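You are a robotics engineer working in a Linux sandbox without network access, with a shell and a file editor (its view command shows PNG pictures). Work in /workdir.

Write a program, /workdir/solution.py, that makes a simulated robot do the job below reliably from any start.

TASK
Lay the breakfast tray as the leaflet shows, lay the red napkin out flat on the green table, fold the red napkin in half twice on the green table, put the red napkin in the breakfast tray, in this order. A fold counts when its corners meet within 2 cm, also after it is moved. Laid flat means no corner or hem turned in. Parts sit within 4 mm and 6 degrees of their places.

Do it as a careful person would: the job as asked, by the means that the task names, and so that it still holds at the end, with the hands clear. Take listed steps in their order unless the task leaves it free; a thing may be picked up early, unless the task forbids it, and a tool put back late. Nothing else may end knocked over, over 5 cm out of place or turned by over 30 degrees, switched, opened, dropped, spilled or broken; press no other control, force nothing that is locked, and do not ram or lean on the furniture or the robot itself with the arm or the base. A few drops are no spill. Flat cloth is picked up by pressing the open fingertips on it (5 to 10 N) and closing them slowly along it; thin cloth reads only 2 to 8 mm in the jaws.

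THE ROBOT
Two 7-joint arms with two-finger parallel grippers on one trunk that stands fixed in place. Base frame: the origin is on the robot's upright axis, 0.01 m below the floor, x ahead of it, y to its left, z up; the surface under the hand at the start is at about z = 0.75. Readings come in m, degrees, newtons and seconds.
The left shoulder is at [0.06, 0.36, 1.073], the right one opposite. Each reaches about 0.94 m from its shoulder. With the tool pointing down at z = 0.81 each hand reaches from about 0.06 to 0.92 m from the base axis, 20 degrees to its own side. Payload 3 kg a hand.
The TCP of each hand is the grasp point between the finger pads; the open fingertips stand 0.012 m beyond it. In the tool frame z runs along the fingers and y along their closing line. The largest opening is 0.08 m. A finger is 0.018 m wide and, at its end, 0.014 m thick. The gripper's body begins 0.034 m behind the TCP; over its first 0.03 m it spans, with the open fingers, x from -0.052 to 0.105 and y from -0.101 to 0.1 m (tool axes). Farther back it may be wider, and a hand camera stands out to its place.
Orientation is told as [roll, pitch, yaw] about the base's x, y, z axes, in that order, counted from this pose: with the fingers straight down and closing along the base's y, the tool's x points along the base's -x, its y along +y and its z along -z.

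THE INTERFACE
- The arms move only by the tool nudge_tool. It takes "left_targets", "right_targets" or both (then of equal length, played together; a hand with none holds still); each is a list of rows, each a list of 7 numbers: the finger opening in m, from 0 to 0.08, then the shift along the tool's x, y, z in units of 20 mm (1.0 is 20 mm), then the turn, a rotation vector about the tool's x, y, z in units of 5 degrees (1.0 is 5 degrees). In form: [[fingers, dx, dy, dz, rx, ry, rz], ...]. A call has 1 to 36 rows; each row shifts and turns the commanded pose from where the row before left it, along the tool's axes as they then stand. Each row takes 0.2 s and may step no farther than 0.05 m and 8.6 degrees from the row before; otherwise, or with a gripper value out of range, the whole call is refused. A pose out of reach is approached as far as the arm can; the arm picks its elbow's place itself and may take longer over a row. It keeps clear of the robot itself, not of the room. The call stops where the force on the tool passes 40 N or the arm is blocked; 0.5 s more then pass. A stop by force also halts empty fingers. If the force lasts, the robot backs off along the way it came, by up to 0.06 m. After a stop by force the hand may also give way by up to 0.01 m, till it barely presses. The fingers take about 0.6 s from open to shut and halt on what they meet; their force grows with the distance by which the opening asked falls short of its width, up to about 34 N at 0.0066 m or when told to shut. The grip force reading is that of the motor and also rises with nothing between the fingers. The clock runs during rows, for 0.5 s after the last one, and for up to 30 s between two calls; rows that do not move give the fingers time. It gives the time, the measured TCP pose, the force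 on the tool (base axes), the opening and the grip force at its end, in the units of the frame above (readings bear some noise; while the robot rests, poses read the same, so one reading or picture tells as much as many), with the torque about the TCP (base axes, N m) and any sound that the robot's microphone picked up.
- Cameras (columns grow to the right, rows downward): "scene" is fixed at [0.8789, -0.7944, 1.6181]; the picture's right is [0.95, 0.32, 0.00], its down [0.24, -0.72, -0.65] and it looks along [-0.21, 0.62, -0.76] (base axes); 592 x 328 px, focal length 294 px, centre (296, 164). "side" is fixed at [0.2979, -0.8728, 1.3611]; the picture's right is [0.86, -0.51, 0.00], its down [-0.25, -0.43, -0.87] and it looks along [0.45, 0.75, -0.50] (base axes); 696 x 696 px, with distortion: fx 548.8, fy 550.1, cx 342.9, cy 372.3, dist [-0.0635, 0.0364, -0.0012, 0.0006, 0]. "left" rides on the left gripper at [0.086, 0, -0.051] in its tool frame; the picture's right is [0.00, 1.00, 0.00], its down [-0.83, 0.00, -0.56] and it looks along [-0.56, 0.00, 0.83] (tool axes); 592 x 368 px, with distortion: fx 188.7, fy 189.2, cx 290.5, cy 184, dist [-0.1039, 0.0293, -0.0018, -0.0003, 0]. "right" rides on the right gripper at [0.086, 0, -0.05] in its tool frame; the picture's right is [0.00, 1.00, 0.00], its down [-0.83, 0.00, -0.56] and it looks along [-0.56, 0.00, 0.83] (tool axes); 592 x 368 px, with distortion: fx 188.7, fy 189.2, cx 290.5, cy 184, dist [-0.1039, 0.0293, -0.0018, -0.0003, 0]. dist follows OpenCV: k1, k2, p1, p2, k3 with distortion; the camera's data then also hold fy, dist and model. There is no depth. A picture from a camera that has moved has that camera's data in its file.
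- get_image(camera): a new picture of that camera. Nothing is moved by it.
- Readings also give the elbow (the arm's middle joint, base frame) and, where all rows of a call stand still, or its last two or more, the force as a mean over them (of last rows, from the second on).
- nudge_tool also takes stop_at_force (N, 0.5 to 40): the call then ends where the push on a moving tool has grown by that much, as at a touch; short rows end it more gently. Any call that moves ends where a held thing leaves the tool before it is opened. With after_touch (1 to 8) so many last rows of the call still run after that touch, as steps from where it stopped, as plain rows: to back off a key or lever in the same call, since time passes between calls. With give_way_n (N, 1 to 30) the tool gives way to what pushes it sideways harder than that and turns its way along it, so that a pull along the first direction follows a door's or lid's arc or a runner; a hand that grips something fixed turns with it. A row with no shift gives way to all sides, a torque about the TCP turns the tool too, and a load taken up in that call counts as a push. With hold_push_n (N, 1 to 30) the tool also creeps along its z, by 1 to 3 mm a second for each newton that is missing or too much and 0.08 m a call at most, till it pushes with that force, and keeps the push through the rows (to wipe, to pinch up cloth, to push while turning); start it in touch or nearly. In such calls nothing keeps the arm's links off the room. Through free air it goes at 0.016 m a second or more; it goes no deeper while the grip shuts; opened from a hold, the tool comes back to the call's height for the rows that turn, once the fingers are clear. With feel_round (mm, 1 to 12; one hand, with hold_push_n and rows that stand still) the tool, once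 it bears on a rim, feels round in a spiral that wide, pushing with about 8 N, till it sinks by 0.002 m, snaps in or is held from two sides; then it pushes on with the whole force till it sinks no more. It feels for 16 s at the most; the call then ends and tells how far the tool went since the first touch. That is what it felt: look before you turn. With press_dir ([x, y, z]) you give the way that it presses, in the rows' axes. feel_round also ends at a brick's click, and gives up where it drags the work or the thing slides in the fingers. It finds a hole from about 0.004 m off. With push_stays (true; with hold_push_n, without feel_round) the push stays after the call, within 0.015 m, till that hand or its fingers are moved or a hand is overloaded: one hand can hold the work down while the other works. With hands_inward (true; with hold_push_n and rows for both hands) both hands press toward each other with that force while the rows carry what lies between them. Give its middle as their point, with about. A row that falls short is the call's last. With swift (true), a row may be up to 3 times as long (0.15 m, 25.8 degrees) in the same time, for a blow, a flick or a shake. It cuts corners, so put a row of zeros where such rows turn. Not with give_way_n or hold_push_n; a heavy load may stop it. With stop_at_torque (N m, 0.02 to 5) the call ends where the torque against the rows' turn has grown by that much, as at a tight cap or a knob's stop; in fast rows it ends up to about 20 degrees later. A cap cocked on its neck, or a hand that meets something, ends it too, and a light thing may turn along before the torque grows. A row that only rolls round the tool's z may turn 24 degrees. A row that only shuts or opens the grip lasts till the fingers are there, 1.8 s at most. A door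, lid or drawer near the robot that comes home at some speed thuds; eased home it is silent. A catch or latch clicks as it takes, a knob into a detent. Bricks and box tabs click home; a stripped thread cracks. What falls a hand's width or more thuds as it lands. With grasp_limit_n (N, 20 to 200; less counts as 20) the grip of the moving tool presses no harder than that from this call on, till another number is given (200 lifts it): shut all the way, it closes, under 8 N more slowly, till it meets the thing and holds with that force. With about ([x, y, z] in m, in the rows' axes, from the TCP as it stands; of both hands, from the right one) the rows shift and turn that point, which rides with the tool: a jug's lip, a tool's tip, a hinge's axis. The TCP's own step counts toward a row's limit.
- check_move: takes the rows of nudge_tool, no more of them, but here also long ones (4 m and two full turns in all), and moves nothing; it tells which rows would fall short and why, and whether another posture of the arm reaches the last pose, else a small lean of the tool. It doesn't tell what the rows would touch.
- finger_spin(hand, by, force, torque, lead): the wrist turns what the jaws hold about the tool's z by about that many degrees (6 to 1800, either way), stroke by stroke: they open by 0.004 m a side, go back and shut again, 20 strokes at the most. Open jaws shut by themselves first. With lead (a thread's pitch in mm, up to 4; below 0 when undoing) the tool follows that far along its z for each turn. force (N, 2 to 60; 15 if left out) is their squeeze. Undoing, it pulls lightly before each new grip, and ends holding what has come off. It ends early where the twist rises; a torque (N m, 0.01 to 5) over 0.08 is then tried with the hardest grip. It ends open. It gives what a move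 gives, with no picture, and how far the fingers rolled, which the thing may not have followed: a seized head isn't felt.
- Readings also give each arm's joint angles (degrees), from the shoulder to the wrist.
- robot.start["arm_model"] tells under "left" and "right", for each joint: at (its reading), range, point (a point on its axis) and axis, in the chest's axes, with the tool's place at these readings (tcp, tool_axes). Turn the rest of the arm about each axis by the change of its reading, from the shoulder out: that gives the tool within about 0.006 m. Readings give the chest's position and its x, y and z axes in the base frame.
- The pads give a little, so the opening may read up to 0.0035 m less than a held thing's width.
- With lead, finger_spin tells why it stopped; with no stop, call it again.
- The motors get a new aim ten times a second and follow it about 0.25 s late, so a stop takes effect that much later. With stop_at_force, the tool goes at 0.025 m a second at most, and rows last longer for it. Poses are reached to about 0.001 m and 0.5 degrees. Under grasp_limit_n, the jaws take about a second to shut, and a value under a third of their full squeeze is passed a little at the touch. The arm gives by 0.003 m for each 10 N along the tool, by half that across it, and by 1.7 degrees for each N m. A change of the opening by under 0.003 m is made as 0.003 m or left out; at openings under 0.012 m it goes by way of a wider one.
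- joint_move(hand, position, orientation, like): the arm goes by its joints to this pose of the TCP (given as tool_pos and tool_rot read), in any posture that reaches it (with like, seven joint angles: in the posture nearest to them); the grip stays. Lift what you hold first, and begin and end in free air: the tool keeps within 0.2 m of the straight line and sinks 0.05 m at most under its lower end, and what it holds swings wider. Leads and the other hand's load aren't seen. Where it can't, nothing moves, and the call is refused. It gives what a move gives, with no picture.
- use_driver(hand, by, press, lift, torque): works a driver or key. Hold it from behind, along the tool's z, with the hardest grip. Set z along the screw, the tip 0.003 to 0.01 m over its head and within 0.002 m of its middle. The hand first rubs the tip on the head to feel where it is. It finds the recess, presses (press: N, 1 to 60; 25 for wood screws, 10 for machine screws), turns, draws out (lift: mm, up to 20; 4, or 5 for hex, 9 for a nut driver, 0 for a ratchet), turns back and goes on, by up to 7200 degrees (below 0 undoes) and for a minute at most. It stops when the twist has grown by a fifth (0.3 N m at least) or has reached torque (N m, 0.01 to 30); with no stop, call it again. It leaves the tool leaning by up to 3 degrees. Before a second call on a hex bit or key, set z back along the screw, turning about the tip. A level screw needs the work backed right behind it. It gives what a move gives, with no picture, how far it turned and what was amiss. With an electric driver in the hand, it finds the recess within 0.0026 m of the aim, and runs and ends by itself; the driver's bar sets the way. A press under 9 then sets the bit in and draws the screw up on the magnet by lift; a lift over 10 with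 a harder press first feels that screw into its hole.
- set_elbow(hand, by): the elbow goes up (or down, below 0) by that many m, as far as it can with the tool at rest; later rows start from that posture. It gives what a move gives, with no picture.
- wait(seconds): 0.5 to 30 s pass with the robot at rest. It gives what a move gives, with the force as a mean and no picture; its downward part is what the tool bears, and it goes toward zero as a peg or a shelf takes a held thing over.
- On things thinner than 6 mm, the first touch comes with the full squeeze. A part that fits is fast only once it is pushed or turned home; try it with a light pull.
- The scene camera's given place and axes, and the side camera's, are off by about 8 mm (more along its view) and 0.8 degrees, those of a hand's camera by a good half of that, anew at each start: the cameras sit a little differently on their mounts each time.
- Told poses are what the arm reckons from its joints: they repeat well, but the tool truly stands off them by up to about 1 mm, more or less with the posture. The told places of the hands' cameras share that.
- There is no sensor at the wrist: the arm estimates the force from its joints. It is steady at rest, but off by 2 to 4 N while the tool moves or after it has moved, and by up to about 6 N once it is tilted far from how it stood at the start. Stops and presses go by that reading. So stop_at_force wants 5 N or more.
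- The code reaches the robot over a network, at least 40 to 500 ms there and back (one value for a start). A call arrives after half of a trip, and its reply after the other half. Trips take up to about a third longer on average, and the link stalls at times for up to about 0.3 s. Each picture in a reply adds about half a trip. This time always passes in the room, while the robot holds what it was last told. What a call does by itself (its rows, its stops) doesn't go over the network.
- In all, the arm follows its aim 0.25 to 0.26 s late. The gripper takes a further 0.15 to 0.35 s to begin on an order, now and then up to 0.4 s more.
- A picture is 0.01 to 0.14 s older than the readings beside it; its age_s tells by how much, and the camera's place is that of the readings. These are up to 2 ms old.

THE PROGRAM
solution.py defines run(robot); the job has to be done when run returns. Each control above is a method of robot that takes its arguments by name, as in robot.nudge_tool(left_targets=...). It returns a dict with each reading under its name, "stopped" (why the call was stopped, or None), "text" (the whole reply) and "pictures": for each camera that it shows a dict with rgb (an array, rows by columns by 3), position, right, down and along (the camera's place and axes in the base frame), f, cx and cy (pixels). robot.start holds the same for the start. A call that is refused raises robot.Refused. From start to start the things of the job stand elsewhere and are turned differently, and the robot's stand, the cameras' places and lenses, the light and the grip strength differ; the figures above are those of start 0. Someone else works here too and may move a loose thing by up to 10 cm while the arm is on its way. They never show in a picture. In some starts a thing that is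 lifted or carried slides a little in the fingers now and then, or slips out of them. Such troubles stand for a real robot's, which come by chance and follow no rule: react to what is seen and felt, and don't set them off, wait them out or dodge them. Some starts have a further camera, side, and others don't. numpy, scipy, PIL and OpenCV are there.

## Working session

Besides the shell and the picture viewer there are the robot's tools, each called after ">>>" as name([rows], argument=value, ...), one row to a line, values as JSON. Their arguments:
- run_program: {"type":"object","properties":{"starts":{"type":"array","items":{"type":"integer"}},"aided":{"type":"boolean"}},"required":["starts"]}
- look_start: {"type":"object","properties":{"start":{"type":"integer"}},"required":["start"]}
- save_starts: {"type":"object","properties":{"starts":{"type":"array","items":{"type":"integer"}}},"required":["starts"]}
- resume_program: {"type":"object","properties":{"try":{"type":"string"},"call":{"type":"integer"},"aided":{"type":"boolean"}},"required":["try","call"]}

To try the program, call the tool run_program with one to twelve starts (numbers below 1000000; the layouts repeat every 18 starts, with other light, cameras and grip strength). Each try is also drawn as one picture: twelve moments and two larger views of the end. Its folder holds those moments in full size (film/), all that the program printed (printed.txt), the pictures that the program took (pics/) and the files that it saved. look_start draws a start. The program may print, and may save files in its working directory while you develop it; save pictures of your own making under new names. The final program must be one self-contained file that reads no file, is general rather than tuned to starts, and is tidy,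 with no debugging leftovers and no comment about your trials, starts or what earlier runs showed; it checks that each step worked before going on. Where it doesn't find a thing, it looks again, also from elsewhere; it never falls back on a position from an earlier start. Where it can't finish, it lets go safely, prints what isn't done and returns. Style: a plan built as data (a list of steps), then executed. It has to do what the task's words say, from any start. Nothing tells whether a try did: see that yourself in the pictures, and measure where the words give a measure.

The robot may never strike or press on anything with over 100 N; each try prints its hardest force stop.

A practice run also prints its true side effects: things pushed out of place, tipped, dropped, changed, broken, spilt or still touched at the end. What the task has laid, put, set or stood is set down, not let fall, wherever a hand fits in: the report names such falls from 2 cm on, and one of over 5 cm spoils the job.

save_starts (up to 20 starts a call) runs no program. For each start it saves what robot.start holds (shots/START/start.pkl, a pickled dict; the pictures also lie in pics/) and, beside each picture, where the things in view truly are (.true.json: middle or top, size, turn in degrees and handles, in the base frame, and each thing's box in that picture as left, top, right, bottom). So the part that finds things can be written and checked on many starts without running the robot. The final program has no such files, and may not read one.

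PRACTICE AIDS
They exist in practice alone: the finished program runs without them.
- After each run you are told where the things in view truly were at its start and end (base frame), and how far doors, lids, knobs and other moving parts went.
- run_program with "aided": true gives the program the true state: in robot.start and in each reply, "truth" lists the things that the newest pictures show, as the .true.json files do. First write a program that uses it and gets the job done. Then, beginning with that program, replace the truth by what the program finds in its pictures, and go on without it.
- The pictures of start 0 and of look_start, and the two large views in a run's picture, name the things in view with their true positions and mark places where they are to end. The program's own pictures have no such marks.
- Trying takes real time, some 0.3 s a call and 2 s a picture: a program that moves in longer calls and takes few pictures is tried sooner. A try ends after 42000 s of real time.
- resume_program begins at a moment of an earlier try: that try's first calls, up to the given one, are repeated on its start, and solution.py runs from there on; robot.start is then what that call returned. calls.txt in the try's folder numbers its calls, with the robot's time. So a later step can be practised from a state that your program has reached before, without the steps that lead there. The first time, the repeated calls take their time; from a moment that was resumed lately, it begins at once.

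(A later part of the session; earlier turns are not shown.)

```bash
cd /workdir && ls && wc -l src/* && cat build.sh
```

```text
J.pkl
__pycache__
ba.pkl
ba.py
build.sh
cc.py
dev
ed.py
ex.sh
f2.py
flat.pkl
fv.py
jt.py
lay.py
lg.sh
lib.py
ln.sh
mem.sh
mock.py
mont.py
nl.sh
pad.py
pad2.py
pics
runs
rv.py
sh.py
shots
solution.py
sq.py
src
src_old1
src_old2
src_old3
src_old4
src_old5
src_old6
src_old7
src_old8
src_old9
start0
sv.py
t1.py
t10.py
t11.py
t12.py
t13.py
t14.py
t15.py
t16.py
t17.py
t18.py
t19.py
t1b.py
t2.py
t20.py
t21.py
t22.py
t23.py
t24.py
t25.py
t26.py
t27.py
t3.py
t4.py
t5.py
t6.py
t7.py
t8.py
t9.py
t_list.py
tc.py
tops.py
tv1.py
tv2.py
tv3.py
tv4.py
tv5.py
vis.py
   135 src/10_base.py
   134 src/20_shapes.py
   179 src/30_view.py
   179 src/40_world.py
   185 src/50_arms.py
   190 src/60_bench.py
   336 src/70_parts.py
   149 src/80_cloth.py
   269 src/85_lift.py
   441 src/90_napkin.py
    65 src/95_plan.py
  2262 total
#!/bin/sh
# build.sh [extra dev files]: concatenates src/*.py (+ dev files) into solution.py
cd /workdir && cat src/*.py "$@" > solution.py && cat src/*.py dev/debug.py > lib.py && python3 -m py_compile solution.py
```

```bash
cd /workdir && cat src/90_napkin.py
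```

```text
# ---------------------------------------------------------------- spreading the napkin

NARROW_GAP, WIDE_GAP = 0.048, 0.066
ONE_LAYER_READS = 0.00255
ALMOST_OPEN = 0.85
BY_A_HEM = Drape(0.36, 0.37, 0.39, 0.04, 0, [face_to_face(0.33, -90), side_by_side(-0.165), side_by_side(0.165)])
BY_A_DIAGONAL = Drape(0.29, 0.48, 0.32, 0.05, 0, [])
BY_A_CORNER = Drape(0.46, 0.2, 0.47, 0.03, 0, [])
SHAKING_HEIGHT = 0.42


def hem_likeness(first, second):
    """How much two corners of the outline look like the ends of one hem, from 0 to 1."""
    ends = [a.squareness * (1 + 2 * np.exp(-(angle_between(a.sides, b.point - a.point).min() / 18) ** 2))
            for a, b in ((first, second), (second, first))]
    return (sum(ends) + 4 * np.exp(-((norm(first.point - second.point) - NAPKIN) / 0.13) ** 2)) / 10


def count_near(point, others):
    return sum(norm(p[:2] - point[:2]) < 0.09 for p in others)


def has_room(bench, hand, pinch):
    """Whether the hand gets to this pinch on the table or in the tray's bed, clear of other things."""
    tips = placed(tool_frame(pinch.pose), finger_points(pinch.gap))
    return (bench.room(hand, pinch.pose) > 0 and bench.within_edges(tips).min() > 0.002
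            and bench.clearance(tips) > -TRAY_FLOOR - 0.004
            and norm(bench.arms.outward(hand, pinch.pose)) > LOW_RANGE[0] - 0.03)


def corner_pinches(bench, sheet, hand, corner, toward, turn):
    """The pinches of a corner after which the hand can turn that much, each with its cost, the best first.

    Narrow jaws take the top layer alone. They open wider where they close aslant to the weave or have missed.
    """
    side = min(corner.sides, key=lambda direction: angle_between(direction, toward))
    options = []
    for askew in range(0, 360, 15):
        gap = min(NARROW_GAP + 0.006 * (count_near(corner.point, bench.tried) + (20 < askew % 90 < 70)), WIDE_GAP)
        yaw = wrapped(bearing(side) + 90 + askew, MIDDLE_YAW[hand])
        site = sheet.pinch_site(corner.point, yaw, gap) if abs(yaw + turn - MIDDLE_YAW[hand]) < 115 else None
        if site is None:
            continue
        still = np.sign((site - corner.point) @ heading(yaw + 90))
        pinch = Pinch(bench.reaching(hand, at_height(site, bench.top + FINGERTIP), yaw), gap, still)
        costs = [0.04 * (askew % 180 > 0 and corner.squareness > SQUARE_ENOUGH / 2), abs(wrapped(askew, 0, 180)) / 2000,
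                 norm(site - corner.point), 2 * max(EASY_RANGE[0] - norm(bench.arms.outward(hand, site)), 0),
                 abs(yaw + turn) / 20000, abs(pinch.pose[4]) / 600, 0.02 * bench.times_tried(pinch.pose)]
        if has_room(bench, hand, pinch):
            options.append((sum(costs), pinch))
    return sorted(options, key=lambda option: option[0])


def promise(bench, pair):
    """How well a lift by these two corners should go, given what has been tried."""
    return hem_likeness(*pair) - 0.06 * sum(count_near(corner.point, bench.tried + bench.last_held) for corner in pair)


def lanes_for_hems(bench):
    """The best lanes for laying the napkin by a hem, away from the robot and toward it."""
    facings = bearing(bench.table[:, 0]) + np.arange(-30, 21, 10)
    return [find_lanes(bench, side_by_side(0), BY_A_HEM, facings + way)[0][1] for way in (0, 180)]


def turn_on_table(bench, sheet, turn):
    """Press on the napkin with both hands and turn it, on the way to where it has most room; tells if they could."""
    shift = np.mean(lanes_for_hems(bench), axis=0)[:2] - sheet.middle[:2]
    for share, askew in product((1, 0.7), (0, -15, 15)):
        presses = {}
        for hand, side in SIDE.items():
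            outward = side * heading(90 - share * turn / 2 + askew)
            for distance in np.arange(0.06, 0.15, 0.01):
                press = Pinch(pose(sheet.middle + distance * outward + FINGERTIP * UP, bearing(-outward)), 0.02, 0)
                if sheet.chart.read(sheet.depth, press.pose[:3]) > 0.028 and has_room(bench, hand, press):
                    presses[hand] = press
        if len(presses) < 2:
            continue
        hands = Lift(bench, presses, 0)
        start = hands.place
        goal = start + [*np.clip(shift, -0.06, 0.06), 0, share * turn, 0]
        if hands.fits(start, goal):
            hands.get_ready(ELBOW_OUT)
            if hands.can_pass(start, goal):
                motions = [level_frame(place[:3], place[3]) @ level_frame(-start[:3])
                           for place in np.linspace(start, goal, 8)[1:]]
                hands.press_and_slide(dict.fromkeys(HANDS, motions))
                for poses in bench.tried, bench.last_held:
                    poses[:] = [carried(p, motions[-1]) for p in poses]
                return True
    return False


def bring_hem_round(bench, sheet):
    """Turn the napkin till its most promising hem can be lifted; gives its outline.

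    The far hem is laid with the longest run, so a near one goes there, too, once it has been laid in vain.
    """
    def turn_for(pair):
        across = np.cross(pair[0].point - pair[1].point, UP)
        turn = -bearing(across * np.sign(across @ (pair[0].point - sheet.middle)))
        in_vain = sheet.openness > ALMOST_OPEN and all(count_near(corner.point, bench.last_held) for corner in pair)
        return np.clip(turn, -80, 80) if 50 < abs(turn) <= (180 if in_vain else 130) else 0

    for _ in range(2):
        best = max(combinations(sheet.corners, 2), default=None,
                   key=lambda pair: promise(bench, pair) - 0.04 * bool(turn_for(pair)))
        if not (best and hem_likeness(*best) > 0.55 and turn_for(best) and turn_on_table(bench, sheet, turn_for(best))):
            break
        sheet = look_at_napkin(bench)
    return sheet


def lifts_by_two_corners(bench, sheet, turn_over):
    """Lifts by two corners of the outline that lie about side by side, the most promising first.

    The held hem leads, unless the napkin is to be turned over. A mere bundle is not laid close to the near edge.
    """
    pairs = [(a, b) for a, b in product(sheet.corners, repeat=2)
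             if norm(a.point - b.point) > 0.2 and abs(bearing(a.point - b.point) - 90) < 60]
    away, toward = lanes_for_hems(bench)
    for left, right in sorted(pairs, key=lambda pair: -promise(bench, pair))[:8]:
        ahead = bearing(left.point - right.point) - 90
        behind_hem = (sheet.middle - left.point) @ heading(ahead)
        taut = hem_likeness(left, right) > 0.6 and abs(norm(left.point - right.point) - NAPKIN) < 0.018
        is_near = behind_hem > (0.02 if bench.within_edges(toward[:3]) > 0.12 else 0.08)
        lane = toward if is_near != turn_over else away
        turn = wrapped(lane[3], 0, 180) - ahead
        options = product(corner_pinches(bench, sheet, "left", left, right.point - left.point, turn)[:12],
                          corner_pinches(bench, sheet, "right", right, left.point - right.point, turn)[:12])
        lifts = (Lift(bench, {"left": a, "right": b}, lane[3] - turn)
                 for (_, a), (_, b) in sorted(options, key=lambda pair: pair[0][0] + pair[1][0]))
        for lift in islice((lift for lift in lifts if lift.span() > LEAST_SPAN and lift.fits(lift.place)), 2):
            length = NAPKIN + FINGERTIP - abs((lift.place[:3] - left.point) @ heading(ahead))
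            drape = BY_A_HEM._replace(length=length, run=length)
            if lift.fits(*way_up(lift, lane), *descent(lane, drape)):
                yield lift, lane, drape, taut


def way_up(lift, lane):
    return behind(lift.place, 0, 0.3), behind(lane, 0.17, SHAKING_HEIGHT)


def hang_by_two_corners(bench, lift, lane, drape, taut):
    """Lift the napkin, shake it out unless it hangs taut, and lay it down with a long run if there is room for one."""
    lift.take()
    times = {hand: count_near(pinch.pose, bench.last_held) + 1 + (bench.arms.opening(hand) > ONE_LAYER_READS)
             for hand, pinch in lift.pinches.items()}
    lift.lead(*way_up(lift, lane), speed=0.2)
    span = lift.span()
    if not taut:
        lift.shake(-0.08 * UP)
        lift.check()
        lift.stretch()
        lift.shake(-0.09 * bench.table[:3, 0])
    hanging = BY_A_DIAGONAL if lift.span() + 2 * drape.length > 2.9 * NAPKIN else drape
    for way in ways_to_lay(bench, lift.stance(), hanging, [lane[3]]):
        if lift.can_pass(*descent(*way)):
            lane, drape = way
            break
    else:
        lift.set_apart(span)
    lift.lay(behind(lane, SPLAY, drape.height), drape._replace(run=drape.run - SPLAY), 0.15)
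    lift.let_go_of_hem()
    lift.withdraw()
    bench.tried, bench.last_held = [], [bench.arms.aim[hand] for hand in HANDS for _ in range(times[hand])]


def hang_by_one_corner(bench, sheet):
    """Lift the napkin by one point and lay it across the table at full length: its far tip is then a corner."""
    options = []
    for hand in HANDS:
        stance = {hand: pose([0, 0, 0], MIDDLE_YAW[hand])}
        tightness, lane = find_lanes(bench, stance, BY_A_CORNER, (-105, -90, -75, 75, 90, 105))[0]
        options += [(cost - 0.02 * corner.squareness + 0.05 * tightness, hand, pinch, lane) for corner in sheet.corners
                    for cost, pinch in corner_pinches(bench, sheet, hand, corner, sheet.middle - corner.point, 0)]
    if not options:
        raise Setback("no hand can take the napkin where it lies")
    _, hand, pinch, lane = min(options, key=lambda option: option[0])
    lift = Lift(bench, {hand: pinch}, lane[3] + pinch.pose[5] - MIDDLE_YAW[hand])
    lift.get_ready(ELBOW_UP)
    lift.take()
    lift.lead(behind(lift.place, 0, 0.3), behind(lane, 0.25, 0.53), speed=0.2)
    lift.shake(-0.1 * UP)
    lift.check()
    lift.lay(lane, BY_A_CORNER, 0.17)
    lift.push_over()
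    bench.tried, bench.last_held, bench.outcomes = [], [], []


def uncover(bench, part):
    """Lift the napkin off the part and lay it back toward its own middle."""
    sheet, hidden = Sheet(bench, bench.views), at_height(bench.parts[part][:3, 3], bench.top)
    away = unit(sheet.middle - hidden)
    beside = [Corner(hidden + distance * away, [away], 0) for distance in (0.08, 0.1, 0.12)]
    bench.note_heights()
    options = [(cost + norm(spot.point - hidden), hand, pinch) for spot, hand in product(beside, HANDS)
               for cost, pinch in corner_pinches(bench, sheet, hand, spot, away, 0)]
    if options:
        _, hand, pinch = min(options, key=lambda option: option[0])
        lift = Lift(bench, {hand: pinch._replace(still=0)}, bearing(away))
        lift.get_ready(ELBOW_UP)
        lift.take()
        lift.lead(behind(lift.place, 0, 0.12), behind(lift.place, -0.08, 0.12), behind(lift.place, -0.12, 0.05),
                  speed=0.06)
        lift.push_over()


def shake_out(bench, sheet):
    """Lift the napkin by two corners, or by one where that isn't possible or has not opened it for long.

    If it has often come out almost flat, it is turned over: a corner that curls under then curls up.
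    """
    bench.outcomes.append(sheet.openness > ALMOST_OPEN)
    if len(bench.outcomes) < 10 or any(bench.outcomes[-10:]):
        sheet = bring_hem_round(bench, sheet)
        turn_over = bench.outcomes[-1] and sum(bench.outcomes) % 6 == 5
        for lift, lane, drape, taut in islice(lifts_by_two_corners(bench, sheet, turn_over), 5):
            lift.get_ready(ELBOW_UP)
            if lift.can_pass(*way_up(lift, lane), *descent(lane, drape)):
                return hang_by_two_corners(bench, lift, lane, drape, taut)
    hang_by_one_corner(bench, sheet)


def pressing(bench, hand, point, inward, stroke):
    """Shut fingertips on the cloth, as near to the point as they can stand and then go outward by the stroke."""
    for inset, yaw in product(np.arange(0, 0.11, 0.015), (90, 45, 0)):
        site = at_height(point + inset * inward, bench.top + FINGERTIP)
        end = Pinch(bench.reaching(hand, site, bearing(bench.table[:, 0]) - SIDE[hand] * yaw), 0.0, 0)
        start = end._replace(pose=carried(end.pose, level_frame(stroke * inward)))
        if has_room(bench, hand, end) and has_room(bench, hand, start):
            return start
    return None


def pull_taut(bench, ends, slack):
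    """Hold one end down and stroke this much slack out toward the other, which has more room; tells if it could."""
    off_things = bench.chart.distance_to(bench.fixed > 0)
    fixed, loose = sorted(ends, key=lambda end: min(bench.within_edges(end), bench.chart.read(off_things, end),
                                                    end[0] - EASY_RANGE[0] + 0.05))
    way = unit(loose - fixed)
    holder, stroker = HANDS if way[1] < 0 else HANDS[::-1]
    presses = {holder: pressing(bench, holder, fixed + 0.03 * way, way, 0),
               stroker: pressing(bench, stroker, loose - max(0.015, 0.03 - slack) * way, -way, slack)}
    if any(press is None for press in presses.values()):
        return False
    hands = Lift(bench, presses, 0)
    hands.get_ready(ELBOW_OUT)
    if not hands.can_pass(hands.place):
        return False
    hands.press_and_slide({holder: [np.eye(4)], stroker: [level_frame(slack * way)]})
    return True


def smooth_out(bench):
    """Pull an almost open napkin along its shorter diagonal till it lies flat and square; gives its outline."""
    pulled = np.zeros(2)
    for pulls_left in range(4, -1, -1):
        sheet = look_at_napkin(bench)
        corners, _, tips, stray, bluntness = sheet.quadrangle(0)
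        ends = corners if stray < 0.012 else tips
        diagonals = norm(ends[:2] - ends[2:])
        shorter = diagonals.argmin()
        slack = (diagonals.max() if is_flat(sheet) else DIAGONAL + 0.008) - diagonals[shorter]
        helps = (sheet.openness > ALMOST_OPEN and bluntness.max() < 0.02 and 0.007 < slack < 0.06
                 and abs(diagonals[shorter] - pulled[shorter]) > 0.003)
        if not (helps and pulls_left and pull_taut(bench, ends[shorter::2], slack)):
            break
        pulled[shorter] = diagonals[shorter]
    return sheet


def spread_napkin(bench):
    """Hang the napkin from its corners, lay it down and smooth it, till it lies flat where it can be folded."""
    bench.map_table(bench.look_around(STANDPOINTS[0]))
    for _ in range(8):
        sheet = smooth_out(bench)
        if is_flat(sheet) and any(lifts_to_fold(bench, sheet, FIRST_FOLD)):
            bench.outcomes = []
            return
        shake_out(bench, sheet)
    raise Setback("the napkin does not lie flat")


# ---------------------------------------------------------------- folding the napkin

# A fold halves the napkin's length. The first one is laid askew, so that the hands can stand
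# one behind the other for the second without the arms meeting.
Fold = namedtuple("Fold", "width gap reads drape facings")
FIRST_FOLD = Fold(NAPKIN, 0.052, CLOTH_READS, Drape(0.185, 0.37, 0.31, 0.028, 55, [face_to_face(0.15, 0)]),
                  (-48, -56, -64, 116, 124, 132))
SECOND_FOLD = Fold(NAPKIN / 2, OPEN, (ONE_LAYER_READS, 0.008),
                   Drape(0.185, 0.26, 0.31, 0.028, 55, [{"right": pose([0, 0, 0], 60)}]), (0, 180))
HEM_INSET, CREASE_INSET = 0.018, 0.011
FOLDING_HEIGHT = 0.21


def lifts_to_fold(bench, sheet, fold):
    """Lifts by both ends of the line that the fold is to lie on, with their lanes; the roomiest first.

    The half with a curled corner goes in front, so that it ends underneath.
    """
    yaw, doubled = bearing(bench.table[:, 0]), fold.width < NAPKIN
    quadrangle = sheet.quadrangle(wrapped(bench.creases[0] + 90, yaw, 180) if doubled else yaw)
    if not is_rectangle(quadrangle, NAPKIN, fold.width, 0.02):
        return
    ends = dict(zip(HANDS, quadrangle.corners.reshape(2, 2, 3).mean(axis=1)))
    ahead = bearing(ends["left"] - ends["right"]) - 90
    pinches = {}
    for hand in HANDS:
        inward = unit(ends[other(hand)] - ends[hand])
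        inset = CREASE_INSET if doubled and inward @ heading(bench.creases[0]) < 0 else HEM_INSET
        inset += np.median((sheet.edge[norm(sheet.edge - ends[hand]) < 0.05] - ends[hand]) @ inward)
        site = at_height(ends[hand] + inset * inward, bench.top + FINGERTIP)
        pinches[hand] = Pinch(pose(site, bearing(inward)), fold.gap, 0)
        if not has_room(bench, hand, pinches[hand]):
            return
    ways = ways_to_lay(bench, Lift(bench, pinches, ahead).stance(), fold.drape, yaw + np.array(fold.facings))
    if quadrangle.bluntness.max() > 0.008:
        curled_side = 0 if quadrangle.bluntness.argmax() in (0, 3) else 180
        ways.sort(key=lambda way: abs(wrapped(way[0][3] - yaw - curled_side)) > 90)
    for share, (lane, drape) in product((1, 0.7, 0.4), ways):
        lane = lane * [1, 1, 1, 1, share]
        lift = Lift(bench, pinches, ahead + lane[3] - wrapped(lane[3], yaw, 180))
        if lift.fits(behind(lift.place, 0, FOLDING_HEIGHT), *descent(lane, drape)):
            yield lift, lane, drape


def fold_napkin(bench, fold):
    """Raise the napkin by its middle line, so that the halves come together, and lay it down doubled."""
    sheet = look_at_napkin(bench)
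    for lift, *_ in islice(lifts_to_fold(bench, sheet, fold), 1):
        lift.get_ready(ELBOW_OUT)
        sheet = lift.look_closely(sheet)
    for lift, lane, drape in lifts_to_fold(bench, sheet, fold):
        if lift.can_pass(behind(lift.place, 0, FOLDING_HEIGHT), *descent(lane, drape)):
            break
    else:
        shake_out(bench, look_at_napkin(bench))
        raise Undone("the napkin does not lie ready for this fold")
    lift.take(reads=fold.reads)
    bench.creases = lane[3] + np.r_[0, bench.creases[0] - lift.place[3]]
    lift.lead(behind(lift.place, 0, FOLDING_HEIGHT), speed=0.1)
    lift.lay(lane, drape, 0.08)
    lift.check()
    lift.push_over()
    bench.tried, bench.last_held = [], list(bench.arms.aim.values()) * 2


def check_fold(bench, fold):
    """Where corners do not meet, one layer stands out, and the outline is larger than half of what it was."""
    _, sides, _, stray, _ = look_at_napkin(bench).quadrangle(bench.creases[0])
    excess = (sides - [NAPKIN / 2, fold.width] * 2) / np.sqrt([1, 2 * fold.width / NAPKIN] * 2)
    if abs(excess).max() > 0.009 or stray > 0.013:
        raise Undone("the fold is askew")


def straighten(bench):
    """Pull the once folded napkin out to its length, if a pinch has left a ridge in it."""
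    ends = look_at_napkin(bench).quadrangle(bench.creases[0]).corners.reshape(2, 2, 3).mean(axis=1)
    slack = NAPKIN + 0.008 - norm(ends[0] - ends[1])
    if slack > 0.1 or slack > 0.016 and not pull_taut(bench, ends, slack):
        raise Undone("the folded napkin is rumpled")


# ---------------------------------------------------------------- putting the napkin in the tray

PACKET_REACH = 0.13
TIP_GAP = 0.055


def packet_frame(bench, sheet):
    """The twice folded napkin's frame: under its middle, x toward the tip in which the creases meet."""
    quadrangle = sheet.quadrangle(bench.creases[0])
    if not is_rectangle(quadrangle, NAPKIN / 2, NAPKIN / 2, 0.03):
        raise Undone("the napkin is no longer neatly folded")
    middle = bench.napkin = at_height(quadrangle.corners.mean(axis=0), bench.top)
    tip = max(quadrangle.corners, key=lambda corner: corner @ sum(map(heading, bench.creases)))
    return level_frame(middle, bearing(tip - middle))


def look_down(bench, where):
    """Look straight down on this frame with the right hand's camera."""
    yaw = bearing(bench.tray[:, 0]) + 45
    bench.arms.gap["right"] = OPEN
    bench.send("right", pose(at_height(where[:3, 3], bench.top + 0.2) + 0.055 * heading(yaw), yaw, 20))
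    return [bench.arms.look("right")]


def slide_packet(bench, packet, *goals):
    """Press on the middle of the folded napkin, which holds its layers together, and slide it through these frames."""
    turn = bearing((goals[-1] @ inverse(packet))[:, 0])
    hand = Lift(bench, {"right": Pinch(pose(packet[:3, 3] + UP * FINGERTIP, 60 - turn / 2), OPEN, 0)}, 0)
    hand.get_ready(ELBOW_OUT)
    hand.press_and_slide({"right": [goal @ inverse(packet) for goal in goals]})
    bench.creases += turn


def draw_over_rim(bench, sheet, entered):
    """Pinch the folded napkin's tip, where all layers hang together, and draw it low into the tray."""
    way = bearing(entered[:, 0])
    tip = sheet.edge[(sheet.edge @ heading(way)).argmax()]
    site = at_height(tip - (TIP_GAP / 2 - 0.002) * heading(way), bench.top + FINGERTIP)
    lift = Lift(bench, {"right": Pinch(pose(site, way + 90), TIP_GAP, 1)}, way)
    lift.get_ready(ELBOW_OUT)
    lift.take(RESTING_PUSH)
    end = np.r_[placed(entered, [PACKET_REACH - TIP_GAP, 0, 0])[:2], TRAY_FLOOR + 0.03, way, 0]
    left = norm((end - lift.place)[:2])
    lift.lead(behind(lift.place, 0, 0.04), behind(end, 0.8 * left, 0.065), behind(end, 0.45 * left, 0.065),
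              behind(end, 0.15 * left, 0.045), end, speed=0.05)
    lift.check()
    lift.push_over()


def by_the_bed(bench, inward=0.0, aside=0.0, turn=0.0):
    """A frame near the middle of the tray's bed; its x points the way that the napkin comes in."""
    return bench.tray @ level_frame([TRAY_BED[0], 0, 0], -90) @ level_frame([inward, aside, 0], turn)


def put_napkin_in_tray(bench):
    """Slide the folded napkin up to the tray, draw it in tip first and turn it square, so that no layer hangs free."""
    packet = packet_frame(bench, look_at_napkin(bench))
    bench.follow_tray(look_down(bench, by_the_bed(bench)))
    progress = (inverse(by_the_bed(bench)) @ packet)[0, 3]
    if progress < -TRAY_HALF[1] - NAPKIN / 4:
        waiting = by_the_bed(bench, -TRAY_HALF[1] - 0.04 - PACKET_REACH, -0.01)
        slide_packet(bench, packet, waiting)
        packet = waiting
    if progress < -0.04:
        draw_over_rim(bench, Sheet(bench, look_down(bench, packet)), by_the_bed(bench, -0.01, -0.01))
    for _ in range(3):
        sheet = Sheet(bench, look_down(bench, by_the_bed(bench)))
        bench.follow_tray(sheet.views)
        packet = packet_frame(bench, sheet)
        if abs(placed(inverse(by_the_bed(bench)), sheet.edge)[:, :2]).max() < TRAY_HALF[1]:
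            return
        goal = by_the_bed(bench, turn=45)
        turn = bearing((goal @ inverse(packet))[:, 0])
        slide_packet(bench, packet, packet @ level_frame([0, 0, 0], 0.7 * turn), goal)
    raise Undone("the napkin does not lie within the tray")
```

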